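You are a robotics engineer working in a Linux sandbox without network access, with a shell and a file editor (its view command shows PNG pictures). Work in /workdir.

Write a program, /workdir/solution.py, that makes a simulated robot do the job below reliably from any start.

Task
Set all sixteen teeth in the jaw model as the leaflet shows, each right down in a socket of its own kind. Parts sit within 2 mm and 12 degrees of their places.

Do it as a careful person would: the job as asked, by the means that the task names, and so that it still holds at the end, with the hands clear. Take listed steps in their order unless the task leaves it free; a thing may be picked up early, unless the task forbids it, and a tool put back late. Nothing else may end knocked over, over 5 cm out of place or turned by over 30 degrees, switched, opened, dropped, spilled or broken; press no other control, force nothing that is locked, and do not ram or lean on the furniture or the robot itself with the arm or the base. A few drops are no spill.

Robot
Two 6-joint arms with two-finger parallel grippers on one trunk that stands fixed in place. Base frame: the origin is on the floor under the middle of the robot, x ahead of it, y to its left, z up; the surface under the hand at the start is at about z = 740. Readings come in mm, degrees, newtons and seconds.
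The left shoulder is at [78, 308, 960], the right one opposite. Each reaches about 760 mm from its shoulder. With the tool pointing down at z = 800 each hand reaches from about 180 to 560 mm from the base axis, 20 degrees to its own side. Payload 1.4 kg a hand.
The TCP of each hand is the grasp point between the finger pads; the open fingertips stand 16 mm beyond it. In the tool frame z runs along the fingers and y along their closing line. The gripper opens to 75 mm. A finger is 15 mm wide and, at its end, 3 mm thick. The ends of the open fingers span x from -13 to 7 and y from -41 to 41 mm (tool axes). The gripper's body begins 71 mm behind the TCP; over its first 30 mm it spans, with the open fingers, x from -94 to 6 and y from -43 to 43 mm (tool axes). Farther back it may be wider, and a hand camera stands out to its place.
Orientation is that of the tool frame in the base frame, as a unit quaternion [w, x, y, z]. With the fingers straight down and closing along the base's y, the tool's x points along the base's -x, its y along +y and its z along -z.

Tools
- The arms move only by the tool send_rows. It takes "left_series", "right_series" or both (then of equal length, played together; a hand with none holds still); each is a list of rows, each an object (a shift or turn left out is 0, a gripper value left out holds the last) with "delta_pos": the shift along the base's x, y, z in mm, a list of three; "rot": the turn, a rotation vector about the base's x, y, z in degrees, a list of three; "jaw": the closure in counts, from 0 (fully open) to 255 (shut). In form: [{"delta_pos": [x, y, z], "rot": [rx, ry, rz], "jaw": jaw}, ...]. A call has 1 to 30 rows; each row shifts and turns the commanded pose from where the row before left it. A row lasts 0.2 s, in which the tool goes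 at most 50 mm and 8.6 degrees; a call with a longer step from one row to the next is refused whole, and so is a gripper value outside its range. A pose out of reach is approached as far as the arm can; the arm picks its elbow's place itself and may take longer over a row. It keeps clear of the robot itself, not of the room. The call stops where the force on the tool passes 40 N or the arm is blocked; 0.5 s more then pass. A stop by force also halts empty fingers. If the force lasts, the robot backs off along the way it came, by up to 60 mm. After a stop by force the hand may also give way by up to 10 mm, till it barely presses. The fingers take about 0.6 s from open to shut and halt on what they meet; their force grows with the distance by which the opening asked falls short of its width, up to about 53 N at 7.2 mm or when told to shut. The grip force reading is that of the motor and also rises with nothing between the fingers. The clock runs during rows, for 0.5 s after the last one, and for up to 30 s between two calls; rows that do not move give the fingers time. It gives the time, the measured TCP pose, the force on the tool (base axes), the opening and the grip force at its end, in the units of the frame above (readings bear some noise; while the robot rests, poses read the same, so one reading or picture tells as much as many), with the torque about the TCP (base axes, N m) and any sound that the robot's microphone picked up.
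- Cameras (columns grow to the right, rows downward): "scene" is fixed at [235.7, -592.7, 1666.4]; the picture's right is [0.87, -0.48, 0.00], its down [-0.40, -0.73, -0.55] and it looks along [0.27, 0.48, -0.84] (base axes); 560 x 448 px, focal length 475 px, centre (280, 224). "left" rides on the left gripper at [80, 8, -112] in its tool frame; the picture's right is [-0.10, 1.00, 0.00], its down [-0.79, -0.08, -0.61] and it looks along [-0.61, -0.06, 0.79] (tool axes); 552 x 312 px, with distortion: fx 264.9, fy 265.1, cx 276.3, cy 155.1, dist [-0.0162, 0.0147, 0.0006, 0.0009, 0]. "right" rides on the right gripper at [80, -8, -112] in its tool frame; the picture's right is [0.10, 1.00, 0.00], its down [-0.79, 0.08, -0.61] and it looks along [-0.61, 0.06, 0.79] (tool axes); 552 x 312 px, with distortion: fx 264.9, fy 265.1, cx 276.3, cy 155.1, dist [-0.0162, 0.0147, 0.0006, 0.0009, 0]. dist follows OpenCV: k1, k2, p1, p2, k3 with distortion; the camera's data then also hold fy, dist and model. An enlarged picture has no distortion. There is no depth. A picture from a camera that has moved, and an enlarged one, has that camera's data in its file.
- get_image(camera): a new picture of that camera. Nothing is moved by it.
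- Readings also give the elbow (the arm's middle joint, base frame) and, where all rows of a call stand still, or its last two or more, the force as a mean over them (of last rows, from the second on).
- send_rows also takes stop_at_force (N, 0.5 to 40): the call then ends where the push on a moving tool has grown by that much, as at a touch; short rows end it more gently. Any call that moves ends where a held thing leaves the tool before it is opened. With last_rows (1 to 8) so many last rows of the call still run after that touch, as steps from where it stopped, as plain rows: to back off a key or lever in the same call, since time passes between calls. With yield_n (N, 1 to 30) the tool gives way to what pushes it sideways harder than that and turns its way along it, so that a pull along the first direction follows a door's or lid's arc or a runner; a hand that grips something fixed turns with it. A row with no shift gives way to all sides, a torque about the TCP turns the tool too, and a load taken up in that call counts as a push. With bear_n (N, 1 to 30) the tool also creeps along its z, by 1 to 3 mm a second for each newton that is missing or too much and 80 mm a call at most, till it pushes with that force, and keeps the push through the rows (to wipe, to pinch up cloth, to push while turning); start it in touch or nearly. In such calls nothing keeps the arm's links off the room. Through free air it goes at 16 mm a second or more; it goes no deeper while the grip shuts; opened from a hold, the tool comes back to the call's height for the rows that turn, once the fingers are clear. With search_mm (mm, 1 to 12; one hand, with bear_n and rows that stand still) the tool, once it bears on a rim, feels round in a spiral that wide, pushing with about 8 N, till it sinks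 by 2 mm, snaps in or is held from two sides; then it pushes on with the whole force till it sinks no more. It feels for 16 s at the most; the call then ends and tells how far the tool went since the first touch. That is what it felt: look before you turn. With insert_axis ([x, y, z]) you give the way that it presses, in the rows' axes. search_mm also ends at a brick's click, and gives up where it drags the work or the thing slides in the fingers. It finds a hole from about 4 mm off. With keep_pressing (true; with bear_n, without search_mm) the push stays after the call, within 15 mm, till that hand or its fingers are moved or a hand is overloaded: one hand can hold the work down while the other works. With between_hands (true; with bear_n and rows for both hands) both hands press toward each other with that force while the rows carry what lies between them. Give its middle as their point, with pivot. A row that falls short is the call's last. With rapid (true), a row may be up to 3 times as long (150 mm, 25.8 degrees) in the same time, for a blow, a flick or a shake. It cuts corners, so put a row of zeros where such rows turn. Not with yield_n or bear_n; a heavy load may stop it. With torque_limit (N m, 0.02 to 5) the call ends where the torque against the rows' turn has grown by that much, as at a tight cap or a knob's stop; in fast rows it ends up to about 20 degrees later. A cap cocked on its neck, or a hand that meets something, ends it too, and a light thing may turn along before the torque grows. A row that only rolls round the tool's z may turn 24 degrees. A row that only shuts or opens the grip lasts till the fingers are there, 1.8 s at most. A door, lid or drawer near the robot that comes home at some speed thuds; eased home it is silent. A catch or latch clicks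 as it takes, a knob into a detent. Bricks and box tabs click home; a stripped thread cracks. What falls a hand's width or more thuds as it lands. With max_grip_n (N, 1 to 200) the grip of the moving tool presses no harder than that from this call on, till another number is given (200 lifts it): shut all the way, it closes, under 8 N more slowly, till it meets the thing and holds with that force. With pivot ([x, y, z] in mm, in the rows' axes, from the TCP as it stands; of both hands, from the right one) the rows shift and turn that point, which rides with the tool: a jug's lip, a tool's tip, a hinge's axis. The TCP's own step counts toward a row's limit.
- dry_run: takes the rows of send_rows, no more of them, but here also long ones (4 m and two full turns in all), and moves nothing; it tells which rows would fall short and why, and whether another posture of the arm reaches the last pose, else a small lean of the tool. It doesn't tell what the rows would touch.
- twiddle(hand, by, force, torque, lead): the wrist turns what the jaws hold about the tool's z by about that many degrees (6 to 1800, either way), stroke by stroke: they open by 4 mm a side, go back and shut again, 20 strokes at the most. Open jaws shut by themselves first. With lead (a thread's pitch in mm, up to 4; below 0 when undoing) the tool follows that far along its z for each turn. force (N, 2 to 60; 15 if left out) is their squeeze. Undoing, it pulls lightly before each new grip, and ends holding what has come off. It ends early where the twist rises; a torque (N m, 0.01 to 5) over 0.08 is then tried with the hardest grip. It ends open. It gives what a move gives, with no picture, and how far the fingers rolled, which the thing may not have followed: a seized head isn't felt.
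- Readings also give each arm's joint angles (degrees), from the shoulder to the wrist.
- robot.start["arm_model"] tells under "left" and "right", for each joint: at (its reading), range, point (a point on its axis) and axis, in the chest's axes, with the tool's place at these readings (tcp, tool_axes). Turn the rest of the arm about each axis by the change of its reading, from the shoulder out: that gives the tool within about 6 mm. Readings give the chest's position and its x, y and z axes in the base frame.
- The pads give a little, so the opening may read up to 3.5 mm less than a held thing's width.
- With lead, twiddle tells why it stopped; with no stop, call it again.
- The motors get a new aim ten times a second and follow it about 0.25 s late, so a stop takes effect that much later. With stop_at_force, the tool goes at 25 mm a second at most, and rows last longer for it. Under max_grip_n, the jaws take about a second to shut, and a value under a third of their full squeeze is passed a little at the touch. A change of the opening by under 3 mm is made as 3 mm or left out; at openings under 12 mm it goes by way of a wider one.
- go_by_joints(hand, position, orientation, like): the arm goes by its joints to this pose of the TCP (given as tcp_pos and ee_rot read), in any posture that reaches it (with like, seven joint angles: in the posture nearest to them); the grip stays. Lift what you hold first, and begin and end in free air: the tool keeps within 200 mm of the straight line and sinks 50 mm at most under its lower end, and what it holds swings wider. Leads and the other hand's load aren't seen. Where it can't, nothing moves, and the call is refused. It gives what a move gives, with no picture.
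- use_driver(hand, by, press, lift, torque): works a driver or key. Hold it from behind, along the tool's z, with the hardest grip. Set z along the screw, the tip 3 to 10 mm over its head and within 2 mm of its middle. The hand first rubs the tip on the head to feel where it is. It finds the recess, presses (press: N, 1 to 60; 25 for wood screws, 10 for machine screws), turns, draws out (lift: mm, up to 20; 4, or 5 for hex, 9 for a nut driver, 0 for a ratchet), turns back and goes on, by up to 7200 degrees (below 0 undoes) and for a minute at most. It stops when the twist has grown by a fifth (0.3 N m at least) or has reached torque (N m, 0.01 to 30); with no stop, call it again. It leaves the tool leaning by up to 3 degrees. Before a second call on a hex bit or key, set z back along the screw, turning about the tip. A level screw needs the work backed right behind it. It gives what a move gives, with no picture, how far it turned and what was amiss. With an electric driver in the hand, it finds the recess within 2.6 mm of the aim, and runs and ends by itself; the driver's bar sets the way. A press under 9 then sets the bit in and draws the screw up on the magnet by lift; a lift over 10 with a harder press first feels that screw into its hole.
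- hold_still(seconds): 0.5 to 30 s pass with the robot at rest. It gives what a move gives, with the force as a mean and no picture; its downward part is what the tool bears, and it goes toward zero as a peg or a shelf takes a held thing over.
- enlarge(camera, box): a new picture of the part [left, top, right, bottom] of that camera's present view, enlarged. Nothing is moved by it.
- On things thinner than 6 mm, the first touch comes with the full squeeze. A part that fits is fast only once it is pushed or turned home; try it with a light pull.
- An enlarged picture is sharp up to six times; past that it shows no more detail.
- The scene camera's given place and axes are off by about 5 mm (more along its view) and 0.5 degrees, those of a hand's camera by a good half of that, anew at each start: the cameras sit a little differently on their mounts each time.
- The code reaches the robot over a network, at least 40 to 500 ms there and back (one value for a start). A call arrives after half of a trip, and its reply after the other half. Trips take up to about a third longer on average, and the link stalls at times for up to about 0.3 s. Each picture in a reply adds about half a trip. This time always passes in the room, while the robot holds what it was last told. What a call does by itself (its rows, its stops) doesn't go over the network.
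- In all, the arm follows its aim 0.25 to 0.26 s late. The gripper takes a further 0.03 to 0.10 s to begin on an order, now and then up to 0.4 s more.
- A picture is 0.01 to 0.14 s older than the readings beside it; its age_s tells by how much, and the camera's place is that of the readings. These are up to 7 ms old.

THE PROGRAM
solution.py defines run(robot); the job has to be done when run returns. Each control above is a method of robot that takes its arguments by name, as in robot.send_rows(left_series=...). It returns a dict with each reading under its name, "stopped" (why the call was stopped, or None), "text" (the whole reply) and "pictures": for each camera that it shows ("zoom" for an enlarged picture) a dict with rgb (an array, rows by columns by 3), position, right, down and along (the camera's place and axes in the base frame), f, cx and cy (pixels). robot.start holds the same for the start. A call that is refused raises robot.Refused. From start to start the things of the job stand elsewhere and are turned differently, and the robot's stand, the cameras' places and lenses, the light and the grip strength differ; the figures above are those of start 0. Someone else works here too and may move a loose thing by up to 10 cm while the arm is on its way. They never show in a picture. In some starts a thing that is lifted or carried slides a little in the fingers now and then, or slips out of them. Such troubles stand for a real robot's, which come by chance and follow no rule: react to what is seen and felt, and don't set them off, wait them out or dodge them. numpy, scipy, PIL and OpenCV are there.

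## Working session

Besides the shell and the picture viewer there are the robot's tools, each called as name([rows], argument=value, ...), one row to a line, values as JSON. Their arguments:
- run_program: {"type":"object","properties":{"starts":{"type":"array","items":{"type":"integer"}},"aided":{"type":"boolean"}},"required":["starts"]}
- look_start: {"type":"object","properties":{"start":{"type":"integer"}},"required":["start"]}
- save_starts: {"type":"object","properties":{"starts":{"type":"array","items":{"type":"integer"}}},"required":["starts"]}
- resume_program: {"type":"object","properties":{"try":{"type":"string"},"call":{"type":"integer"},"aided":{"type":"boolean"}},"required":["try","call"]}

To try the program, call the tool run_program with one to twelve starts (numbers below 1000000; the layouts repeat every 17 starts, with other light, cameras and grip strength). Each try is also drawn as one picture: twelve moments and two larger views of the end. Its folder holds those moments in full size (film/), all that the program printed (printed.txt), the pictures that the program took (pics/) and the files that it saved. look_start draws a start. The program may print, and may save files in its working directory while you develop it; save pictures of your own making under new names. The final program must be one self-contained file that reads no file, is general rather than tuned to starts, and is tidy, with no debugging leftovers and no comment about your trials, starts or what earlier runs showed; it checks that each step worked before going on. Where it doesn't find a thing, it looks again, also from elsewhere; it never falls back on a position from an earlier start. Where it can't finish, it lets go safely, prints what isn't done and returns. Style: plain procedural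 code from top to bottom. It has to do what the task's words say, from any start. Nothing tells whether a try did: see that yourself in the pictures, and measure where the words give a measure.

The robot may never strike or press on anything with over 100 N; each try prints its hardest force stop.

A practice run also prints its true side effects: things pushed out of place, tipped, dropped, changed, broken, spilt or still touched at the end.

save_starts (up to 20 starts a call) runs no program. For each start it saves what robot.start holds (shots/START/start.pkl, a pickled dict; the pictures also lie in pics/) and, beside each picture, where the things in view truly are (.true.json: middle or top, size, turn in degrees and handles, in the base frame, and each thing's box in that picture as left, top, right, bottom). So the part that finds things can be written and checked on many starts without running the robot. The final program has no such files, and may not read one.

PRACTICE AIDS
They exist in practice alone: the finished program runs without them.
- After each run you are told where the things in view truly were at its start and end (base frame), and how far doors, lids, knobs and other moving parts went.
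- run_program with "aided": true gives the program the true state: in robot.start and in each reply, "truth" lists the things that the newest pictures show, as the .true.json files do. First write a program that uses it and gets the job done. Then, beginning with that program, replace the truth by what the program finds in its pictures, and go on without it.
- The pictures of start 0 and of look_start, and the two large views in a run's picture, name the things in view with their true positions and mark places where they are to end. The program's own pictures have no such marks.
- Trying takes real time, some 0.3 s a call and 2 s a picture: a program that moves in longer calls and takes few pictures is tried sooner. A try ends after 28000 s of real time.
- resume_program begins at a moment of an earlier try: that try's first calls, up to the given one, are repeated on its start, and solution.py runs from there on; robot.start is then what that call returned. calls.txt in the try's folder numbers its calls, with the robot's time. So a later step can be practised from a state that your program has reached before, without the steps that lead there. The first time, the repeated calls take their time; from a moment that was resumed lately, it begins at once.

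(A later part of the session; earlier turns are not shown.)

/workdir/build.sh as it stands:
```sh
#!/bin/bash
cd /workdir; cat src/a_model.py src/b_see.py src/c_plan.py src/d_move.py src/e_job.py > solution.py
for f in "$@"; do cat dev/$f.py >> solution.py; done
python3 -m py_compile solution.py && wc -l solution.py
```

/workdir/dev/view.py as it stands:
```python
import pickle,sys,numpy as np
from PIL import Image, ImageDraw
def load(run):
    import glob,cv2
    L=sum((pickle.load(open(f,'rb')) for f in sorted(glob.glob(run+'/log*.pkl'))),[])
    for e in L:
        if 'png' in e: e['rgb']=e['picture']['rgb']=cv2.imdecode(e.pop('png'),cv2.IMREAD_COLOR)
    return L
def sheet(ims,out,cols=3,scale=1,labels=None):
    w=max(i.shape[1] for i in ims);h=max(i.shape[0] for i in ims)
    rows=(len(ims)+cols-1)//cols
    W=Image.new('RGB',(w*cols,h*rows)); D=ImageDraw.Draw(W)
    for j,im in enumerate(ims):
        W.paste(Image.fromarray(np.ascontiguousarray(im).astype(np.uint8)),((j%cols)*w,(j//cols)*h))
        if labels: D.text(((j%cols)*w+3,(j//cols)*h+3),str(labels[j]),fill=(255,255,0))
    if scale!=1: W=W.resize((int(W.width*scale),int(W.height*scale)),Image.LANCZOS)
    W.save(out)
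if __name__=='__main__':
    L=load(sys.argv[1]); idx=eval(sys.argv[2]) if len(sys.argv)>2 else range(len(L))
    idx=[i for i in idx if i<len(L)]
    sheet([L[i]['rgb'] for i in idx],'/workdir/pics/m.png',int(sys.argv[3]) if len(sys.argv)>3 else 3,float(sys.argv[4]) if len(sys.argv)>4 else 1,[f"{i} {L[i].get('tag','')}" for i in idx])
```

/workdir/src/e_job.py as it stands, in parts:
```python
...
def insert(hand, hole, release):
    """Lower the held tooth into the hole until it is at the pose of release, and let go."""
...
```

run_program(starts=[6,10,12])

```text
start 6: the program ran to its end; ended at 929 s after 532 calls; force stops 0; side effects: none; picture: runs/031_start6/film.png
truly, at the start (base frame, mm): incisor tooth middle [436.0, 394.0, 776.0], turned -113.0 degrees; incisor tooth middle [473.0, 314.0, 776.0], turned -113.0 degrees; incisor tooth middle [551.0, -197.0, 776.0], turned -90.0 degrees; canine tooth middle [520.0, 421.0, 778.0], turned -113.0 degrees; canine tooth middle [485.0, -313.0, 778.0], turned -90.0 degrees; premolar tooth middle [413.0, 341.0, 774.0], turned -113.0 degrees; premolar tooth middle [485.0, -139.0, 774.0], turned -90.0 degrees; premolar tooth middle [551.0, -255.0, 774.0], turned -90.0 degrees; premolar tooth middle [450.0, 261.0, 774.0], turned -113.0 degrees; molar tooth middle [459.0, 447.0, 773.0], turned -113.0 degrees; molar tooth middle [551.0, -313.0, 773.0], turned -90.0 degrees; molar tooth middle [485.0, -197.0, 773.0], turned -90.0 degrees; molar tooth middle [496.0, 368.0, 773.0], turned -113.0 degrees; wisdom tooth middle [551.0, -139.0, 772.0], turned -90.0 degrees; wisdom tooth middle [390.0, 287.0, 772.0], turned -113.0 degrees; yellow filler cap middle [290.0, 703.0, 748.0], turned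 5.0 degrees
truly, at the end (base frame, mm): incisor tooth middle [509.0, 90.0, 802.0], turned -111.0 degrees; incisor tooth middle [507.0, 49.0, 802.0], turned 102.0 degrees; incisor tooth middle [514.0, 29.0, 802.0], turned 120.0 degrees; incisor tooth middle [505.0, 69.0, 802.0], turned -93.0 degrees; canine tooth middle [530.0, 12.0, 804.0], turned 147.0 degrees; canine tooth middle [522.0, 109.0, 804.0], turned 43.0 degrees; premolar tooth middle [542.0, 123.0, 800.0], turned -149.0 degrees; premolar tooth middle [575.0, -6.0, 800.0], turned 166.0 degrees; premolar tooth middle [553.0, 2.0, 800.0], turned 159.0 degrees; premolar tooth middle [563.0, 135.0, 800.0], turned -155.0 degrees; molar tooth middle [592.0, 146.0, 799.0], turned -160.0 degrees; molar tooth middle [605.0, -13.0, 799.0], turned -11.0 degrees; molar tooth middle [641.0, -19.0, 799.0], turned 171.0 degrees; molar tooth middle [626.0, 158.0, 799.0], turned -162.0 degrees; wisdom tooth middle [659.0, 168.0, 798.0], turned -161.0 degrees; wisdom tooth middle [675.0, -23.0, 798.0], turned 172.0 degrees
premolar: held so, the tooth does not reach its place
canine: held so, the tooth does not reach its place
canine: held so, the tooth does not reach its place
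All sixteen teeth are set.

start 10: the program ran to its end; ended at 843 s after 524 calls; force stops 0; side effects: none; picture: runs/031_start10/film.png
truly, at the start (base frame, mm): incisor tooth middle [467.0, -342.0, 776.0], turned -122.0 degrees; incisor tooth middle [524.0, 291.0, 776.0], turned -85.0 degrees; incisor tooth middle [595.0, 239.0, 776.0], turned -85.0 degrees; incisor tooth middle [554.0, -328.0, 776.0], turned -122.0 degrees; canine tooth middle [585.0, 355.0, 778.0], turned -85.0 degrees; canine tooth middle [437.0, -391.0, 778.0], turned -122.0 degrees; premolar tooth middle [529.0, 234.0, 774.0], turned -85.0 degrees; premolar tooth middle [529.0, -243.0, 774.0], turned -122.0 degrees; premolar tooth middle [523.0, -377.0, 774.0], turned -122.0 degrees; premolar tooth middle [600.0, 181.0, 774.0], turned -85.0 degrees; molar tooth middle [520.0, 349.0, 773.0], turned -85.0 degrees; molar tooth middle [492.0, -426.0, 773.0], turned -122.0 degrees; molar tooth middle [498.0, -293.0, 773.0], turned -122.0 degrees; molar tooth middle [590.0, 297.0, 773.0], turned -85.0 degrees; wisdom tooth middle [585.0, -279.0, 772.0], turned -122.0 degrees; wisdom tooth middle [534.0, 176.0, 772.0], turned -85.0 degrees
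truly, at the end (base frame, mm): incisor tooth middle [511.0, -38.0, 802.0], turned -104.0 degrees; incisor tooth middle [512.0, -80.0, 802.0], turned -71.0 degrees; incisor tooth middle [509.0, -59.0, 802.0], turned -88.0 degrees; incisor tooth middle [519.0, -19.0, 802.0], turned -122.0 degrees; canine tooth middle [535.0, -3.0, 804.0], turned -148.0 degrees; canine tooth middle [524.0, -99.0, 804.0], turned 136.0 degrees; premolar tooth middle [557.0, 7.0, 800.0], turned 20.0 degrees; premolar tooth middle [544.0, -114.0, 800.0], turned 148.0 degrees; premolar tooth middle [565.0, -126.0, 800.0], turned 154.0 degrees; premolar tooth middle [580.0, 14.0, 800.0], turned 14.0 degrees; molar tooth middle [610.0, 20.0, 799.0], turned -171.0 degrees; molar tooth middle [628.0, -151.0, 799.0], turned 161.0 degrees; molar tooth middle [593.0, -138.0, 799.0], turned 158.0 degrees; molar tooth middle [647.0, 25.0, 799.0], turned 7.0 degrees; wisdom tooth middle [659.0, -162.0, 798.0], turned 161.0 degrees; wisdom tooth middle [680.0, 29.0, 798.0], turned 5.0 degrees
wisdom tooth: held so, the tooth does not reach its place
molar: held so, the tooth does not reach its place
molar: held so, the tooth does not reach its place
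premolar: held so, the tooth does not reach its place
All sixteen teeth are set.

start 12: the program ran to its end; ended at 896 s after 504 calls; force stops 0; side effects: none; picture: runs/031_start12/film.png
truly, at the start (base frame, mm): incisor tooth middle [430.0, -304.0, 776.0], turned -105.0 degrees; incisor tooth middle [514.0, 291.0, 776.0], turned -94.0 degrees; incisor tooth middle [576.0, 228.0, 776.0], turned -94.0 degrees; incisor tooth middle [508.0, -265.0, 776.0], turned -105.0 degrees; canine tooth middle [585.0, 344.0, 778.0], turned -94.0 degrees; canine tooth middle [415.0, -361.0, 778.0], turned -105.0 degrees; premolar tooth middle [510.0, 233.0, 774.0], turned -94.0 degrees; premolar tooth middle [459.0, -192.0, 774.0], turned -105.0 degrees; premolar tooth middle [494.0, -321.0, 774.0], turned -105.0 degrees; premolar tooth middle [572.0, 170.0, 774.0], turned -94.0 degrees; molar tooth middle [519.0, 349.0, 773.0], turned -94.0 degrees; molar tooth middle [479.0, -377.0, 773.0], turned -105.0 degrees; molar tooth middle [444.0, -248.0, 773.0], turned -105.0 degrees; molar tooth middle [580.0, 286.0, 773.0], turned -94.0 degrees; wisdom tooth middle [523.0, -209.0, 772.0], turned -105.0 degrees; wisdom tooth middle [506.0, 175.0, 772.0], turned -94.0 degrees
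truly, at the end (base frame, mm): incisor tooth middle [493.0, 4.0, 802.0], turned -98.0 degrees; incisor tooth middle [498.0, -38.0, 802.0], turned 115.0 degrees; incisor tooth middle [493.0, -17.0, 802.0], turned -83.0 degrees; incisor tooth middle [499.0, 23.0, 802.0], turned -116.0 degrees; canine tooth middle [513.0, 41.0, 804.0], turned -142.0 degrees; canine tooth middle [513.0, -56.0, 804.0], turned 142.0 degrees; premolar tooth middle [535.0, 54.0, 800.0], turned 26.0 degrees; premolar tooth middle [534.0, -68.0, 800.0], turned 154.0 degrees; premolar tooth middle [556.0, -78.0, 800.0], turned 160.0 degrees; premolar tooth middle [557.0, 63.0, 800.0], turned 19.0 degrees; molar tooth middle [622.0, 81.0, 799.0], turned -167.0 degrees; molar tooth middle [585.0, -87.0, 799.0], turned 164.0 degrees; molar tooth middle [621.0, -96.0, 799.0], turned 167.0 degrees; molar tooth middle [586.0, 72.0, 799.0], turned -164.0 degrees; wisdom tooth middle [654.0, -104.0, 798.0], turned 167.0 degrees; wisdom tooth middle [655.0, 88.0, 798.0], turned 12.0 degrees
wisdom tooth: held so, the tooth does not reach its place
wisdom tooth: held so, the tooth does not reach its place
molar: held so, the tooth does not reach its place
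All sixteen teeth are set.
```

```bash
cd /workdir && for r in 031_start6 031_start10 031_start12; do echo $r; python3 - $r <<'EOF'
import sys,re,numpy as np
L=open(f'/workdir/runs/{sys.argv[1]}/trace.txt').read().split('INJECT ')[1:]
for t in L:
    ch=[]
    for l in t.split('\n'):
        if 'CHANGE' in l:
            v=[np.array(x.split(),float) for x in re.findall(r'\[([^\],]*)\]',l)]; ch.append(f'{v[0][2]:.0f}/{v[1][1]:.0f}')
        elif 'TROUBLE' in l: ch.append('T')
        elif 'INSERT' in l: ch.append('in:'+l.split()[-1])
        elif 'LAY_DOWN' in l: ch.append('LAY')
        elif 'CHECK_SEAT' in l: ch.append(l.split()[-1])
    print('  ',t.split('\n')[0],' '.join(ch))
EOF
done
```

```text
031_start6
   slide 9.8 0/0 -10/1 0/1 -0/-2 in:jaw#15:wis True
   tilt 1/-2 -0/2 -0/-1 -0/0 in:jaw#7:wis True
   slide 5.9 -0/1 -6/1 -0/-0 in:jaw#6:mol True
   slide 13.0 1/1 -14/-1 0/1 in:jaw#14:mol True
   slide 13.6 1/1 -14/-4 1/3 in:jaw#5:mol True
   slide 9.8 2/-1 -9/-0 0/-0 in:jaw#13:mol True
   slide 8.4 1/1 -8/-3 -0/2 in:jaw#4:pre True
   slide 4.4 0/1 -5/0 0/1 in:jaw#12:pre True
   slide 6.1 1/1 -5/-2 0/2 in:jaw#3:pre True
   tilt 0/0 0/14 T -0/-0 -0/1 in:1#16:pre 0/1 0/0 -0/0 in:jaw#11:pre True
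   slide 11.3 1/2 -10/-0 -0/0 in:jaw#10:can True
   tilt -0/-2 -0/1 1/-7 T -0/-1 0/-5 T -0/0 0/0 in:1#19:can 1/-1 0/1 0/-1 in:jaw#2:can True
   slide 4.2 0/1 -2/-0 -0/0 in:jaw#9:inc True
   slide 4.8 -0/1 -5/-1 -0/0 in:jaw#1:inc True
   slide 13.3 0/1 -13/-0 -0/-0 in:jaw#8:inc True
   slide 5.1 0/1 -4/-1 -0/0 in:jaw#0:inc True
031_start10
   tilt -0/2 -1/-2 0/1 in:jaw#15:wis True
   tilt 0/-2 -1/2 0/-0 2/-15 T -0/0 -0/-0 in:1#19:wis 1/-2 -0/1 -0/1 in:jaw#7:wis True
   slide 5.6 1/1 -6/-0 0/1 in:jaw#14:mol True
   tilt 1/-1 0/-11 T 0/-1 -0/0 in:jaw#6:mol True
   slide 9.1 0/1 -9/-0 0/1 in:jaw#13:mol True
   tilt 1/2 1/12 T 0/0 -0/0 in:1#16:mol 1/1 -1/-2 0/2 in:jaw#5:mol True
   slide 7.7 -0/2 -4/2 -0/-0 in:jaw#12:pre True
   slide 7.2 -0/-2 -8/4 0/-2 in:jaw#4:pre True
   slide 5.2 -0/2 -5/-1 -0/0 in:jaw#11:pre True
   tilt 0/-1 2/-13 T 0/-1 0/1 in:jaw#3:pre True
   slide 10.4 -0/1 -10/0 -0/1 in:jaw#10:can True
   slide 4.2 0/2 -4/1 -0/0 in:jaw#2:can True
   slide 13.4 0/1 -13/-0 -0/0 in:jaw#1:inc True
   slide 5.4 1/-1 -5/-0 -0/0 in:jaw#9:inc True
   slide 8.5 0/1 -8/-1 -0/0 in:jaw#0:inc True
   slide 4.6 1/-1 -4/0 0/-0 in:jaw#8:inc True
031_start12
   tilt -0/2 1/14 T -0/-0 0/0 in:1#20:wis 1/2 -0/-0 -0/-0 in:jaw#15:wis True
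   tilt 1/-2 -0/-6 T 0/-2 0/0 -0/-0 in:jaw#7:wis True
   tilt 0/1 1/12 T 0/1 0/0 in:1#17:mol 0/1 -0/-0 -0/-0 in:jaw#14:mol True
   slide 11.9 0/1 -12/-1 0/1 in:jaw#6:mol True
   slide 8.2 0/1 -8/-1 0/1 in:jaw#13:mol True
   slide 11.0 0/1 -12/-1 0/1 -0/0 in:jaw#5:mol True
   slide 9.2 -0/2 -9/-1 1/-1 in:jaw#12:pre True
   tilt 2/-1 0/3 1/-15 in:jaw#4:pre True
   slide 13.1 0/2 -13/-1 -0/0 in:jaw#11:pre True
   slide 5.1 0/-2 -5/4 0/-3 in:jaw#3:pre True
   slide 5.0 0/2 -5/-1 -0/1 in:jaw#10:can True
   slide 10.4 1/2 -10/-1 0/1 in:jaw#2:can True
   slide 13.2 -0/0 -13/1 -0/-0 in:jaw#1:inc True
   slide 6.4 0/1 -6/-1 -0/0 in:jaw#9:inc True
   slide 6.2 -0/1 -7/-1 0/0 in:jaw#0:inc True
   slide 12.7 0/-0 -13/-0 -0/1 in:jaw#8:inc True
```

```bash
cd /workdir && ./build.sh && cp solution.py dev/final_c.py && grep -nE "open\(|pickle|truth|_say|experiment|import " solution.py; awk 'length>135' solution.py | wc -l; python3 -m pyflakes solution.py 2>&1 | head; python3 -c "
print([(s,s%17) for s in (8501,8502,8504,8505,8506,8507,8511,8512,8515,8516,42500,917003)])"
```

```text
1477 solution.py
2:import itertools
3:from types import SimpleNamespace
5:import cv2
6:import numpy as np
7:from scipy.optimize import linear_sum_assignment
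8:from scipy.spatial.transform import Rotation
0
python3.13: No module named pyflakes
[(8501, 1), (8502, 2), (8504, 4), (8505, 5), (8506, 6), (8507, 7), (8511, 11), (8512, 12), (8515, 15), (8516, 16), (42500, 0), (917003, 6)]
```

run_program(starts=[8501,8502,8504,8505,8506,8507,8511,8512,8515,8516,42500,917003])

```text
start 8501: the program ran to its end; ended at 816 s after 448 calls; force stops 0; side effects: none; picture: runs/032_start8501/film.png
truly, at the start (base frame, mm): incisor tooth middle [447.0, -360.0, 776.0], turned -84.0 degrees; incisor tooth middle [459.0, 334.0, 776.0], turned -121.0 degrees; incisor tooth middle [485.0, 250.0, 776.0], turned -121.0 degrees; incisor tooth middle [507.0, -296.0, 776.0], turned -84.0 degrees; canine tooth middle [545.0, 349.0, 778.0], turned -121.0 degrees; canine tooth middle [452.0, -418.0, 778.0], turned -84.0 degrees; premolar tooth middle [428.0, 284.0, 774.0], turned -121.0 degrees; premolar tooth middle [435.0, -245.0, 774.0], turned -84.0 degrees; premolar tooth middle [512.0, -354.0, 774.0], turned -84.0 degrees; premolar tooth middle [455.0, 200.0, 774.0], turned -121.0 degrees; molar tooth middle [489.0, 383.0, 773.0], turned -121.0 degrees; molar tooth middle [518.0, -411.0, 773.0], turned -84.0 degrees; molar tooth middle [441.0, -302.0, 773.0], turned -84.0 degrees; molar tooth middle [515.0, 299.0, 773.0], turned -121.0 degrees; wisdom tooth middle [501.0, -238.0, 772.0], turned -84.0 degrees; wisdom tooth middle [398.0, 235.0, 772.0], turned -121.0 degrees
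truly, at the end (base frame, mm): incisor tooth middle [496.0, 21.0, 802.0], turned 60.0 degrees; incisor tooth middle [488.0, -19.0, 802.0], turned 94.0 degrees; incisor tooth middle [492.0, -40.0, 802.0], turned 111.0 degrees; incisor tooth middle [489.0, 2.0, 802.0], turned 78.0 degrees; canine tooth middle [512.0, 38.0, 804.0], turned -146.0 degrees; canine tooth middle [505.0, -59.0, 804.0], turned -41.0 degrees; premolar tooth middle [535.0, 49.0, 800.0], turned -158.0 degrees; premolar tooth middle [526.0, -73.0, 800.0], turned 150.0 degrees; premolar tooth middle [546.0, -84.0, 800.0], turned -24.0 degrees; premolar tooth middle [557.0, 57.0, 800.0], turned -164.0 degrees; molar tooth middle [587.0, 64.0, 799.0], turned -169.0 degrees; molar tooth middle [610.0, -107.0, 799.0], turned -18.0 degrees; molar tooth middle [575.0, -95.0, 799.0], turned -20.0 degrees; molar tooth middle [623.0, 70.0, 799.0], turned -171.0 degrees; wisdom tooth middle [642.0, -116.0, 798.0], turned 163.0 degrees; wisdom tooth middle [656.0, 75.0, 798.0], turned -172.0 degrees
All sixteen teeth are set.

start 8502: the program ran to its end; ended at 808 s after 489 calls; force stops 0; side effects: none; picture: runs/032_start8502/film.png
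truly, at the start (base frame, mm): incisor tooth middle [474.0, -309.0, 776.0], turned -80.0 degrees; incisor tooth middle [503.0, 351.0, 776.0], turned -79.0 degrees; incisor tooth middle [579.0, 306.0, 776.0], turned -79.0 degrees; incisor tooth middle [528.0, -240.0, 776.0], turned -79.0 degrees; canine tooth middle [557.0, 420.0, 778.0], turned -79.0 degrees; canine tooth middle [484.0, -366.0, 778.0], turned -79.0 degrees; premolar tooth middle [514.0, 294.0, 774.0], turned -79.0 degrees; premolar tooth middle [453.0, -195.0, 774.0], turned -79.0 degrees; premolar tooth middle [539.0, -297.0, 774.0], turned -79.0 degrees; premolar tooth middle [589.0, 249.0, 774.0], turned -79.0 degrees; molar tooth middle [492.0, 408.0, 773.0], turned -79.0 degrees; molar tooth middle [549.0, -354.0, 773.0], turned -79.0 degrees; molar tooth middle [463.0, -252.0, 773.0], turned -79.0 degrees; molar tooth middle [568.0, 363.0, 773.0], turned -79.0 degrees; wisdom tooth middle [518.0, -183.0, 772.0], turned -79.0 degrees; wisdom tooth middle [524.0, 237.0, 772.0], turned -79.0 degrees
truly, at the end (base frame, mm): incisor tooth middle [520.0, 41.0, 802.0], turned 86.0 degrees; incisor tooth middle [521.0, 20.0, 802.0], turned -79.0 degrees; incisor tooth middle [528.0, 1.0, 802.0], turned -61.0 degrees; incisor tooth middle [524.0, 62.0, 802.0], turned 67.0 degrees; canine tooth middle [543.0, -16.0, 804.0], turned 146.0 degrees; canine tooth middle [537.0, 80.0, 804.0], turned 42.0 degrees; premolar tooth middle [557.0, 95.0, 800.0], turned 30.0 degrees; premolar tooth middle [565.0, -27.0, 800.0], turned 158.0 degrees; premolar tooth middle [588.0, -36.0, 800.0], turned -16.0 degrees; premolar tooth middle [579.0, 106.0, 800.0], turned 23.0 degrees; molar tooth middle [643.0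, 128.0, 799.0], turned -163.0 degrees; molar tooth middle [654.0, -50.0, 799.0], turned -8.0 degrees; molar tooth middle [618.0, -43.0, 799.0], turned -12.0 degrees; molar tooth middle [607.0, 116.0, 799.0], turned 19.0 degrees; wisdom tooth middle [687.0, -55.0, 798.0], turned -9.0 degrees; wisdom tooth middle [675.0, 137.0, 798.0], turned 16.0 degrees
molar: the tooth slipped from the fingers
All sixteen teeth are set.

start 8504: the program ran to its end; ended at 899 s after 360 calls; force stops 0; side effects: none; picture: runs/032_start8504/film.png
truly, at the start (base frame, mm): incisor tooth middle [497.0, -406.0, 776.0], turned -85.0 degrees; incisor tooth middle [477.0, 252.0, 776.0], turned -92.0 degrees; incisor tooth middle [541.0, 192.0, 776.0], turned -92.0 degrees; incisor tooth middle [558.0, -342.0, 776.0], turned -85.0 degrees; canine tooth middle [544.0, 308.0, 778.0], turned -92.0 degrees; canine tooth middle [503.0, -464.0, 778.0], turned -85.0 degrees; premolar tooth middle [475.0, 194.0, 774.0], turned -92.0 degrees; premolar tooth middle [487.0, -291.0, 774.0], turned -85.0 degrees; premolar tooth middle [563.0, -400.0, 774.0], turned -85.0 degrees; premolar tooth middle [539.0, 134.0, 774.0], turned -92.0 degrees; molar tooth middle [478.0, 310.0, 773.0], turned -92.0 degrees; molar tooth middle [568.0, -458.0, 773.0], turned -85.0 degrees; molar tooth middle [492.0, -348.0, 773.0], turned -85.0 degrees; molar tooth middle [543.0, 250.0, 773.0], turned -92.0 degrees; wisdom tooth middle [553.0, -285.0, 772.0], turned -85.0 degrees; wisdom tooth middle [473.0, 136.0, 772.0], turned -92.0 degrees
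truly, at the end (base frame, mm): incisor tooth middle [497.0, -406.0, 776.0], turned -85.0 degrees; incisor tooth middle [477.0, 252.0, 776.0], turned -92.0 degrees; incisor tooth middle [541.0, 192.0, 776.0], turned -92.0 degrees; incisor tooth middle [558.0, -342.0, 776.0], turned -85.0 degrees; canine tooth middle [544.0, 308.0, 778.0], turned -92.0 degrees; canine tooth middle [503.0, -464.0, 778.0], turned -85.0 degrees; premolar tooth middle [475.0, 194.0, 774.0], turned -92.0 degrees; premolar tooth middle [487.0, -291.0, 774.0], turned -85.0 degrees; premolar tooth middle [563.0, -400.0, 774.0], turned -85.0 degrees; premolar tooth middle [539.0, 134.0, 774.0], turned -94.0 degrees; molar tooth middle [478.0, 310.0, 773.0], turned -92.0 degrees; molar tooth middle [617.0, -161.0, 799.0], turned -19.0 degrees; molar tooth middle [492.0, -348.0, 773.0], turned -85.0 degrees; molar tooth middle [535.0, 87.0, 765.0], turned 116.0 degrees; wisdom tooth middle [649.0, -172.0, 798.0], turned -20.0 degrees; wisdom tooth middle [669.0, 20.0, 798.0], turned 6.0 degrees
molar: the tooth slipped from the fingers
molar: the tooth is not to be found
Not set: 3 x molar, 4 x premolar, 2 x canine, 4 x incisor

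start 8505: the program ran to its end; ended at 758 s after 454 calls; force stops 0; side effects: none; picture: runs/032_start8505/film.png
truly, at the start (base frame, mm): incisor tooth middle [496.0, -308.0, 776.0], turned -81.0 degrees; incisor tooth middle [521.0, 378.0, 776.0], turned -63.0 degrees; incisor tooth middle [606.0, 355.0, 776.0], turned -63.0 degrees; incisor tooth middle [552.0, -241.0, 776.0], turned -81.0 degrees; canine tooth middle [554.0, 459.0, 778.0], turned -63.0 degrees; canine tooth middle [505.0, -365.0, 778.0], turned -81.0 degrees; premolar tooth middle [547.0, 326.0, 774.0], turned -63.0 degrees; premolar tooth middle [478.0, -194.0, 774.0], turned -81.0 degrees; premolar tooth middle [561.0, -298.0, 774.0], turned -81.0 degrees; premolar tooth middle [632.0, 303.0, 774.0], turned -63.0 degrees; molar tooth middle [495.0, 429.0, 773.0], turned -63.0 degrees; molar tooth middle [570.0, -355.0, 773.0], turned -81.0 degrees; molar tooth middle [487.0, -251.0, 773.0], turned -81.0 degrees; molar tooth middle [580.0, 407.0, 773.0], turned -63.0 degrees; wisdom tooth middle [543.0, -183.0, 772.0], turned -81.0 degrees; wisdom tooth middle [573.0, 274.0, 772.0], turned -63.0 degrees
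truly, at the end (base frame, mm): incisor tooth middle [494.0, 55.0, 802.0], turned 84.0 degrees; incisor tooth middle [495.0, 34.0, 802.0], turned -80.0 degrees; incisor tooth middle [502.0, 15.0, 802.0], turned -62.0 degrees; incisor tooth middle [500.0, 76.0, 802.0], turned 67.0 degrees; canine tooth middle [517.0, -2.0, 804.0], turned -35.0 degrees; canine tooth middle [513.0, 94.0, 804.0], turned 40.0 degrees; premolar tooth middle [534.0, 108.0, 800.0], turned 28.0 degrees; premolar tooth middle [539.0, -14.0, 800.0], turned 156.0 degrees; premolar tooth middle [561.0, -22.0, 800.0], turned -17.0 degrees; premolar tooth middle [555.0, 118.0, 800.0], turned 21.0 degrees; molar tooth middle [584.0, 129.0, 799.0], turned 18.0 degrees; molar tooth middle [627.0, -38.0, 799.0], turned -10.0 degrees; molar tooth middle [591.0, -30.0, 799.0], turned -13.0 degrees; molar tooth middle [619.0, 139.0, 799.0], turned 16.0 degrees; wisdom tooth middle [660.0, -44.0, 798.0], turned -10.0 degrees; wisdom tooth middle [652.0, 148.0, 798.0], turned 15.0 degrees
All sixteen teeth are set.

start 8506: the program ran to its end; ended at 835 s after 431 calls; force stops 0; side effects: none; picture: runs/032_start8506/film.png
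truly, at the start (base frame, mm): incisor tooth middle [485.0, -255.0, 776.0], turned -90.0 degrees; incisor tooth middle [436.0, 394.0, 776.0], turned -113.0 degrees; incisor tooth middle [473.0, 314.0, 776.0], turned -113.0 degrees; incisor tooth middle [551.0, -197.0, 776.0], turned -90.0 degrees; canine tooth middle [520.0, 421.0, 778.0], turned -113.0 degrees; canine tooth middle [485.0, -313.0, 778.0], turned -90.0 degrees; premolar tooth middle [413.0, 341.0, 774.0], turned -113.0 degrees; premolar tooth middle [485.0, -139.0, 774.0], turned -90.0 degrees; premolar tooth middle [551.0, -255.0, 774.0], turned -90.0 degrees; premolar tooth middle [450.0, 261.0, 774.0], turned -113.0 degrees; molar tooth middle [459.0, 447.0, 773.0], turned -113.0 degrees; molar tooth middle [551.0, -313.0, 773.0], turned -90.0 degrees; molar tooth middle [485.0, -197.0, 773.0], turned -90.0 degrees; molar tooth middle [497.0, 367.0, 773.0], turned -113.0 degrees; wisdom tooth middle [551.0, -139.0, 772.0], turned -90.0 degrees; wisdom tooth middle [390.0, 287.0, 772.0], turned -113.0 degrees
truly, at the end (base frame, mm): incisor tooth middle [509.0, 90.0, 802.0], turned -111.0 degrees; incisor tooth middle [507.0, 48.0, 802.0], turned 102.0 degrees; incisor tooth middle [514.0, 29.0, 802.0], turned 120.0 degrees; incisor tooth middle [505.0, 69.0, 802.0], turned -94.0 degrees; canine tooth middle [530.0, 12.0, 804.0], turned 147.0 degrees; canine tooth middle [522.0, 108.0, 804.0], turned 43.0 degrees; premolar tooth middle [542.0, 123.0, 800.0], turned -149.0 degrees; premolar tooth middle [552.0, 1.0, 800.0], turned 159.0 degrees; premolar tooth middle [575.0, -7.0, 800.0], turned 165.0 degrees; premolar tooth middle [563.0, 134.0, 800.0], turned -155.0 degrees; molar tooth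 middle [592.0, 146.0, 799.0], turned -160.0 degrees; molar tooth middle [605.0, -13.0, 799.0], turned -11.0 degrees; molar tooth middle [642.0, -19.0, 799.0], turned 173.0 degrees; molar tooth middle [627.0, 158.0, 799.0], turned -162.0 degrees; wisdom tooth middle [658.0, 168.0, 798.0], turned -163.0 degrees; wisdom tooth middle [675.0, -24.0, 798.0], turned 172.0 degrees
All sixteen teeth are set.

start 8507: the program ran to its end; ended at 735 s after 454 calls; force stops 0; side effects: none; picture: runs/032_start8507/film.png
truly, at the start (base frame, mm): incisor tooth middle [438.0, -206.0, 776.0], turned -88.0 degrees; incisor tooth middle [424.0, 443.0, 776.0], turned -41.0 degrees; incisor tooth middle [511.0, 454.0, 776.0], turned -41.0 degrees; incisor tooth middle [503.0, -146.0, 776.0], turned -88.0 degrees; canine tooth middle [424.0, 531.0, 778.0], turned -41.0 degrees; canine tooth middle [440.0, -264.0, 778.0], turned -88.0 degrees; premolar tooth middle [467.0, 404.0, 774.0], turned -41.0 degrees; premolar tooth middle [435.0, -90.0, 774.0], turned -88.0 degrees; premolar tooth middle [504.0, -204.0, 774.0], turned -88.0 degrees; premolar tooth middle [555.0, 416.0, 774.0], turned -41.0 degrees; molar tooth middle [380.0, 481.0, 773.0], turned -41.0 degrees; molar tooth middle [506.0, -262.0, 773.0], turned -88.0 degrees; molar tooth middle [437.0, -148.0, 773.0], turned -88.0 degrees; molar tooth middle [467.0, 492.0, 773.0], turned -41.0 degrees; wisdom tooth middle [501.0, -88.0, 772.0], turned -88.0 degrees; wisdom tooth middle [511.0, 366.0, 772.0], turned -41.0 degrees
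truly, at the end (base frame, mm): incisor tooth middle [473.0, 153.0, 802.0], turned -102.0 degrees; incisor tooth middle [477.0, 111.0, 802.0], turned -68.0 degrees; incisor tooth middle [487.0, 93.0, 802.0], turned -52.0 degrees; incisor tooth middle [472.0, 132.0, 802.0], turned -84.0 degrees; canine tooth middle [505.0, 79.0, 804.0], turned -25.0 degrees; canine tooth middle [483.0, 173.0, 804.0], turned -129.0 degrees; premolar tooth middle [501.0, 191.0, 800.0], turned 39.0 degrees; premolar tooth middle [520.0, 205.0, 800.0], turned 33.0 degrees; premolar tooth middle [552.0, 68.0, 800.0], turned 173.0 degrees; premolar tooth middle [529.0, 72.0, 800.0], turned -14.0 degrees; molar tooth middle [579.0, 238.0, 799.0], turned 26.0 degrees; molar tooth middle [583.0, 66.0, 799.0], turned 178.0 degrees; molar tooth middle [620.0, 65.0, 799.0], turned 0.0 degrees; molar tooth middle [546.0, 221.0, 799.0], turned 29.0 degrees; wisdom tooth middle [609.0, 253.0, 798.0], turned 26.0 degrees; wisdom tooth middle [653.0, 65.0, 798.0], turned 1.0 degrees
All sixteen teeth are set.

start 8511: the program ran to its end; ended at 712 s after 437 calls; force stops 0; side effects: none; picture: runs/032_start8511/film.png
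truly, at the start (base frame, mm): incisor tooth middle [459.0, -216.0, 776.0], turned -66.0 degrees; incisor tooth middle [363.0, 407.0, 776.0], turned -42.0 degrees; incisor tooth middle [450.0, 417.0, 776.0], turned -42.0 degrees; incisor tooth middle [495.0, -136.0, 776.0], turned -66.0 degrees; canine tooth middle [365.0, 495.0, 778.0], turned -42.0 degrees; canine tooth middle [482.0, -269.0, 778.0], turned -66.0 degrees; premolar tooth middle [406.0, 368.0, 774.0], turned -42.0 degrees; premolar tooth middle [411.0, -111.0, 774.0], turned -66.0 degrees; premolar tooth middle [519.0, -189.0, 774.0], turned -66.0 degrees; premolar tooth middle [493.0, 378.0, 774.0], turned -42.0 degrees; molar tooth middle [320.0, 446.0, 773.0], turned -42.0 degrees; molar tooth middle [543.0, -242.0, 773.0], turned -66.0 degrees; molar tooth middle [435.0, -163.0, 773.0], turned -66.0 degrees; molar tooth middle [407.0, 456.0, 773.0], turned -42.0 degrees; wisdom tooth middle [471.0, -83.0, 772.0], turned -66.0 degrees; wisdom tooth middle [449.0, 329.0, 772.0], turned -42.0 degrees
truly, at the end (base frame, mm): incisor tooth middle [482.0, 149.0, 802.0], turned 75.0 degrees; incisor tooth middle [480.0, 128.0, 802.0], turned -87.0 degrees; incisor tooth middle [484.0, 107.0, 802.0], turned -71.0 degrees; incisor tooth middle [494.0, 89.0, 802.0], turned -53.0 degrees; canine tooth middle [512.0, 74.0, 804.0], turned -26.0 degrees; canine tooth middle [493.0, 169.0, 804.0], turned 49.0 degrees; premolar tooth middle [511.0, 185.0, 800.0], turned 38.0 degrees; premolar tooth middle [535.0, 66.0, 800.0], turned -15.0 degrees; premolar tooth middle [558.0, 61.0, 800.0], turned -9.0 degrees; premolar tooth middle [531.0, 200.0, 800.0], turned 31.0 degrees; molar tooth middle [558.0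, 214.0, 799.0], turned 26.0 degrees; molar tooth middle [588.0, 58.0, 799.0], turned -4.0 degrees; molar tooth middle [625.0, 55.0, 799.0], turned -2.0 degrees; molar tooth middle [591.0, 230.0, 799.0], turned 24.0 degrees; wisdom tooth middle [659.0, 55.0, 798.0], turned -2.0 degrees; wisdom tooth middle [622.0, 243.0, 798.0], turned 24.0 degrees
All sixteen teeth are set.

start 8512: the program ran to its end; ended at 943 s after 472 calls; force stops 0; side effects: none; picture: runs/032_start8512/film.png
truly, at the start (base frame, mm): incisor tooth middle [430.0, -304.0, 776.0], turned -105.0 degrees; incisor tooth middle [514.0, 291.0, 776.0], turned -94.0 degrees; incisor tooth middle [576.0, 228.0, 776.0], turned -94.0 degrees; incisor tooth middle [508.0, -265.0, 776.0], turned -105.0 degrees; canine tooth middle [585.0, 344.0, 778.0], turned -94.0 degrees; canine tooth middle [415.0, -361.0, 778.0], turned -105.0 degrees; premolar tooth middle [510.0, 233.0, 774.0], turned -94.0 degrees; premolar tooth middle [459.0, -192.0, 774.0], turned -105.0 degrees; premolar tooth middle [494.0, -321.0, 774.0], turned -105.0 degrees; premolar tooth middle [572.0, 170.0, 774.0], turned -94.0 degrees; molar tooth middle [519.0, 349.0, 773.0], turned -94.0 degrees; molar tooth middle [479.0, -377.0, 773.0], turned -105.0 degrees; molar tooth middle [444.0, -248.0, 773.0], turned -105.0 degrees; molar tooth middle [580.0, 286.0, 773.0], turned -94.0 degrees; wisdom tooth middle [523.0, -209.0, 772.0], turned -105.0 degrees; wisdom tooth middle [506.0, 175.0, 772.0], turned -94.0 degrees
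truly, at the end (base frame, mm): incisor tooth middle [493.0, 3.0, 802.0], turned -99.0 degrees; incisor tooth middle [499.0, -37.0, 802.0], turned 115.0 degrees; incisor tooth middle [493.0, -17.0, 802.0], turned -82.0 degrees; incisor tooth middle [499.0, 24.0, 802.0], turned -116.0 degrees; canine tooth middle [513.0, 41.0, 804.0], turned -143.0 degrees; canine tooth middle [513.0, -56.0, 804.0], turned 142.0 degrees; premolar tooth middle [557.0, 63.0, 800.0], turned 20.0 degrees; premolar tooth middle [534.0, -68.0, 800.0], turned 153.0 degrees; premolar tooth middle [556.0, -78.0, 800.0], turned 160.0 degrees; premolar tooth middle [535.0, 54.0, 800.0], turned 26.0 degrees; molar tooth middle [622.0, 81.0, 799.0], turned -167.0 degrees; molar tooth middle [585.0, -87.0, 799.0], turned 164.0 degrees; molar tooth middle [621.0, -97.0, 799.0], turned 167.0 degrees; molar tooth middle [586.0, 72.0, 799.0], turned -165.0 degrees; wisdom tooth middle [654.0, -104.0, 798.0], turned 167.0 degrees; wisdom tooth middle [654.0, 88.0, 798.0], turned 13.0 degrees
All sixteen teeth are set.

start 8515: the program ran to its end; ended at 717 s after 443 calls; force stops 0; side effects: none; picture: runs/032_start8515/film.png
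truly, at the start (base frame, mm): incisor tooth middle [536.0, -325.0, 776.0], turned -103.0 degrees; incisor tooth middle [507.0, 329.0, 776.0], turned -103.0 degrees; incisor tooth middle [558.0, 258.0, 776.0], turned -103.0 degrees; incisor tooth middle [614.0, -283.0, 776.0], turned -103.0 degrees; canine tooth middle [584.0, 371.0, 778.0], turned -103.0 degrees; canine tooth middle [523.0, -381.0, 778.0], turned -103.0 degrees; premolar tooth middle [494.0, 273.0, 774.0], turned -103.0 degrees; premolar tooth middle [563.0, -212.0, 774.0], turned -103.0 degrees; premolar tooth middle [601.0, -340.0, 774.0], turned -103.0 degrees; premolar tooth middle [546.0, 202.0, 774.0], turned -103.0 degrees; molar tooth middle [520.0, 386.0, 773.0], turned -103.0 degrees; molar tooth middle [588.0, -396.0, 773.0], turned -103.0 degrees; molar tooth middle [550.0, -268.0, 773.0], turned -103.0 degrees; molar tooth middle [571.0, 315.0, 773.0], turned -103.0 degrees; wisdom tooth middle [627.0, -227.0, 772.0], turned -103.0 degrees; wisdom tooth middle [481.0, 216.0, 772.0], turned -103.0 degrees
truly, at the end (base frame, mm): incisor tooth middle [506.0, 29.0, 802.0], turned -118.0 degrees; incisor tooth middle [503.0, -31.0, 802.0], turned 112.0 degrees; incisor tooth middle [499.0, -11.0, 802.0], turned 96.0 degrees; incisor tooth middle [499.0, 10.0, 802.0], turned -100.0 degrees; canine tooth middle [521.0, 47.0, 804.0], turned -144.0 degrees; canine tooth middle [517.0, -50.0, 804.0], turned 140.0 degrees; premolar tooth middle [565.0, 68.0, 800.0], turned -162.0 degrees; premolar tooth middle [559.0, -74.0, 800.0], turned 158.0 degrees; premolar tooth middle [538.0, -64.0, 800.0], turned 151.0 degrees; premolar tooth middle [543.0, 58.0, 800.0], turned -156.0 degrees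; molar tooth middle [595.0, 75.0, 799.0], turned -168.0 degrees; molar tooth middle [588.0, -84.0, 799.0], turned 162.0 degrees; molar tooth middle [623.0, -95.0, 799.0], turned 165.0 degrees; molar tooth middle [631.0, 83.0, 799.0], turned -169.0 degrees; wisdom tooth middle [656.0, -103.0, 798.0], turned 165.0 degrees; wisdom tooth middle [664.0, 89.0, 798.0], turned -171.0 degrees
All sixteen teeth are set.

start 8516: the program ran to its end; ended at 832 s after 463 calls; force stops 0; side effects: none; picture: runs/032_start8516/film.png
truly, at the start (base frame, mm): incisor tooth middle [382.0, -367.0, 776.0], turned -120.0 degrees; incisor tooth middle [528.0, 202.0, 776.0], turned -127.0 degrees; incisor tooth middle [469.0, -349.0, 776.0], turned -120.0 degrees; canine tooth middle [598.0, 294.0, 778.0], turned -127.0 degrees; canine tooth middle [354.0, -417.0, 778.0], turned -120.0 degrees; premolar tooth middle [475.0, 242.0, 774.0], turned -127.0 degrees; premolar tooth middle [440.0, -266.0, 774.0], turned -120.0 degrees; premolar tooth middle [440.0, -400.0, 774.0], turned -120.0 degrees; premolar tooth middle [493.0, 156.0, 774.0], turned -127.0 degrees; molar tooth middle [546.0, 334.0, 773.0], turned -127.0 degrees; molar tooth middle [411.0, -450.0, 773.0], turned -120.0 degrees; molar tooth middle [411.0, -316.0, 773.0], turned -120.0 degrees; molar tooth middle [563.0, 248.0, 773.0], turned -127.0 degrees; wisdom tooth middle [498.0, -299.0, 772.0], turned -120.0 degrees; wisdom tooth middle [440.0, 196.0, 772.0], turned -127.0 degrees; tooth holder middle [426.0, -358.0, 758.0], turned -120.0 degrees
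truly, at the end (base frame, mm): incisor tooth middle [502.0, -53.0, 802.0], turned -104.0 degrees; incisor tooth middle [503.0, -94.0, 802.0], turned 109.0 degrees; incisor tooth middle [500.0, -73.0, 802.0], turned 93.0 degrees; incisor tooth middle [510.0, -33.0, 802.0], turned -121.0 degrees; canine tooth middle [516.0, -113.0, 804.0], turned 136.0 degrees; canine tooth middle [526.0, -17.0, 804.0], turned 32.0 degrees; premolar tooth middle [549.0, -7.0, 800.0], turned -161.0 degrees; premolar tooth middle [536.0, -128.0, 800.0], turned 147.0 degrees; premolar tooth middle [556.0, -140.0, 800.0], turned 154.0 degrees; premolar tooth middle [572.0, 0.0, 800.0], turned -167.0 degrees; molar tooth middle [602.0, 6.0, 799.0], turned -171.0 degrees; molar tooth middle [619.0, -165.0, 799.0], turned 161.0 degrees; molar tooth middle [584.0, -152.0, 799.0], turned 158.0 degrees; molar tooth middle [638.0, 11.0, 799.0], turned -173.0 degrees; wisdom tooth middle [651.0, -176.0, 798.0], turned 161.0 degrees; wisdom tooth middle [672.0, 15.0, 798.0], turned -174.0 degrees
molar: the tooth slipped from the fingers
All sixteen teeth are set.

start 42500: the program ran to its end; ended at 734 s after 428 calls; force stops 0; side effects: none; picture: runs/032_start42500/film.png
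truly, at the start (base frame, mm): incisor tooth middle [396.0, -395.0, 776.0], turned -74.0 degrees; incisor tooth middle [567.0, 264.0, 776.0], turned -91.0 degrees; incisor tooth middle [632.0, 204.0, 776.0], turned -91.0 degrees; incisor tooth middle [443.0, -321.0, 776.0], turned -74.0 degrees; canine tooth middle [635.0, 320.0, 778.0], turned -91.0 degrees; canine tooth middle [413.0, -451.0, 778.0], turned -74.0 degrees; premolar tooth middle [566.0, 206.0, 774.0], turned -91.0 degrees; premolar tooth middle [363.0, -284.0, 774.0], turned -74.0 degrees; premolar tooth middle [460.0, -376.0, 774.0], turned -74.0 degrees; premolar tooth middle [630.0, 146.0, 774.0], turned -91.0 degrees; molar tooth middle [569.0, 322.0, 773.0], turned -91.0 degrees; molar tooth middle [476.0, -432.0, 773.0], turned -74.0 degrees; molar tooth middle [380.0, -339.0, 773.0], turned -74.0 degrees; molar tooth middle [633.0, 262.0, 773.0], turned -91.0 degrees; wisdom tooth middle [427.0, -265.0, 772.0], turned -74.0 degrees; wisdom tooth middle [564.0, 148.0, 772.0], turned -91.0 degrees
truly, at the end (base frame, mm): incisor tooth middle [504.0, -74.0, 802.0], turned 92.0 degrees; incisor tooth middle [507.0, -94.0, 802.0], turned -72.0 degrees; incisor tooth middle [506.0, -53.0, 802.0], turned -105.0 degrees; incisor tooth middle [515.0, -34.0, 802.0], turned 57.0 degrees; canine tooth middle [532.0, -18.0, 804.0], turned -149.0 degrees; canine tooth middle [519.0, -114.0, 804.0], turned -45.0 degrees; premolar tooth middle [577.0, -2.0, 800.0], turned 12.0 degrees; premolar tooth middle [554.0, -8.0, 800.0], turned 19.0 degrees; premolar tooth middle [559.0, -141.0, 800.0], turned -26.0 degrees; premolar tooth middle [539.0, -129.0, 800.0], turned -34.0 degrees; molar tooth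 middle [644.0, 8.0, 799.0], turned -176.0 degrees; molar tooth middle [621.0, -168.0, 799.0], turned -20.0 degrees; molar tooth middle [587.0, -154.0, 799.0], turned -23.0 degrees; molar tooth middle [608.0, 4.0, 799.0], turned -172.0 degrees; wisdom tooth middle [677.0, 12.0, 798.0], turned 4.0 degrees; wisdom tooth middle [652.0, -179.0, 798.0], turned -20.0 degrees
All sixteen teeth are set.

start 917003: the program ran to its end; ended at 792 s after 457 calls; force stops 0; side effects: none; picture: runs/032_start917003/film.png
truly, at the start (base frame, mm): incisor tooth middle [485.0, -255.0, 776.0], turned -90.0 degrees; incisor tooth middle [436.0, 394.0, 776.0], turned -113.0 degrees; incisor tooth middle [473.0, 314.0, 776.0], turned -113.0 degrees; incisor tooth middle [551.0, -197.0, 776.0], turned -90.0 degrees; canine tooth middle [520.0, 421.0, 778.0], turned -113.0 degrees; canine tooth middle [485.0, -313.0, 778.0], turned -90.0 degrees; premolar tooth middle [413.0, 341.0, 774.0], turned -113.0 degrees; premolar tooth middle [485.0, -139.0, 774.0], turned -90.0 degrees; premolar tooth middle [551.0, -255.0, 774.0], turned -90.0 degrees; premolar tooth middle [450.0, 261.0, 774.0], turned -113.0 degrees; molar tooth middle [459.0, 447.0, 773.0], turned -113.0 degrees; molar tooth middle [551.0, -313.0, 773.0], turned -90.0 degrees; molar tooth middle [485.0, -197.0, 773.0], turned -90.0 degrees; molar tooth middle [497.0, 367.0, 773.0], turned -113.0 degrees; wisdom tooth middle [551.0, -139.0, 772.0], turned -90.0 degrees; wisdom tooth middle [390.0, 287.0, 772.0], turned -113.0 degrees
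truly, at the end (base frame, mm): incisor tooth middle [509.0, 89.0, 802.0], turned -111.0 degrees; incisor tooth middle [507.0, 48.0, 802.0], turned 103.0 degrees; incisor tooth middle [514.0, 29.0, 802.0], turned 119.0 degrees; incisor tooth middle [505.0, 69.0, 802.0], turned -93.0 degrees; canine tooth middle [530.0, 12.0, 804.0], turned 147.0 degrees; canine tooth middle [522.0, 109.0, 804.0], turned 43.0 degrees; premolar tooth middle [542.0, 123.0, 800.0], turned -149.0 degrees; premolar tooth middle [553.0, 1.0, 800.0], turned 158.0 degrees; premolar tooth middle [575.0, -6.0, 800.0], turned 165.0 degrees; premolar tooth middle [564.0, 134.0, 800.0], turned -156.0 degrees; molar tooth middle [591.0, 146.0, 799.0], turned -160.0 degrees; molar tooth middle [605.0, -13.0, 799.0], turned -10.0 degrees; molar tooth middle [641.0, -19.0, 799.0], turned 172.0 degrees; molar tooth middle [626.0, 158.0, 799.0], turned -162.0 degrees; wisdom tooth middle [658.0, 168.0, 798.0], turned 17.0 degrees; wisdom tooth middle [674.0, -23.0, 798.0], turned 170.0 degrees
wisdom tooth: the tray 1 does not look as expected
All sixteen teeth are set.
```

```bash
cd /workdir && python3 - <<'EOF'
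import sys; sys.path.insert(0,'dev')
from view import sheet
from PIL import Image
import numpy as np,glob,json,cv2
fs=sorted(glob.glob('runs/032_start8504/pics/*zoom.json'))
ims=[];lab=[]
for f in fs:
    n=int(f.split('/')[-1][:3])
    if n<135: continue
    p=json.load(open(f)); im=np.array(Image.open(f[:-4]+'png').convert('RGB'))
    d=np.array([535,87,765.])-p['position']; z=d@p['along']; u=p['cx']+p['f']*(d@p['right'])/z; v=p['cy']+p['f']*(d@p['down'])/z
    if z>0 and 0<u<552 and 0<v<312:
        h=int(85*p['f']/z); c=cv2.copyMakeBorder(im,h,h,h,h,0)[int(v):int(v)+2*h,int(u):int(u)+2*h]
        ims.append(cv2.resize(c,(150,150),interpolation=cv2.INTER_CUBIC)); lab.append(n)
print(len(fs),len(ims)); sheet(ims[:80],'pics/m.png',10,1,lab)
EOF
```

```text
138 68
```

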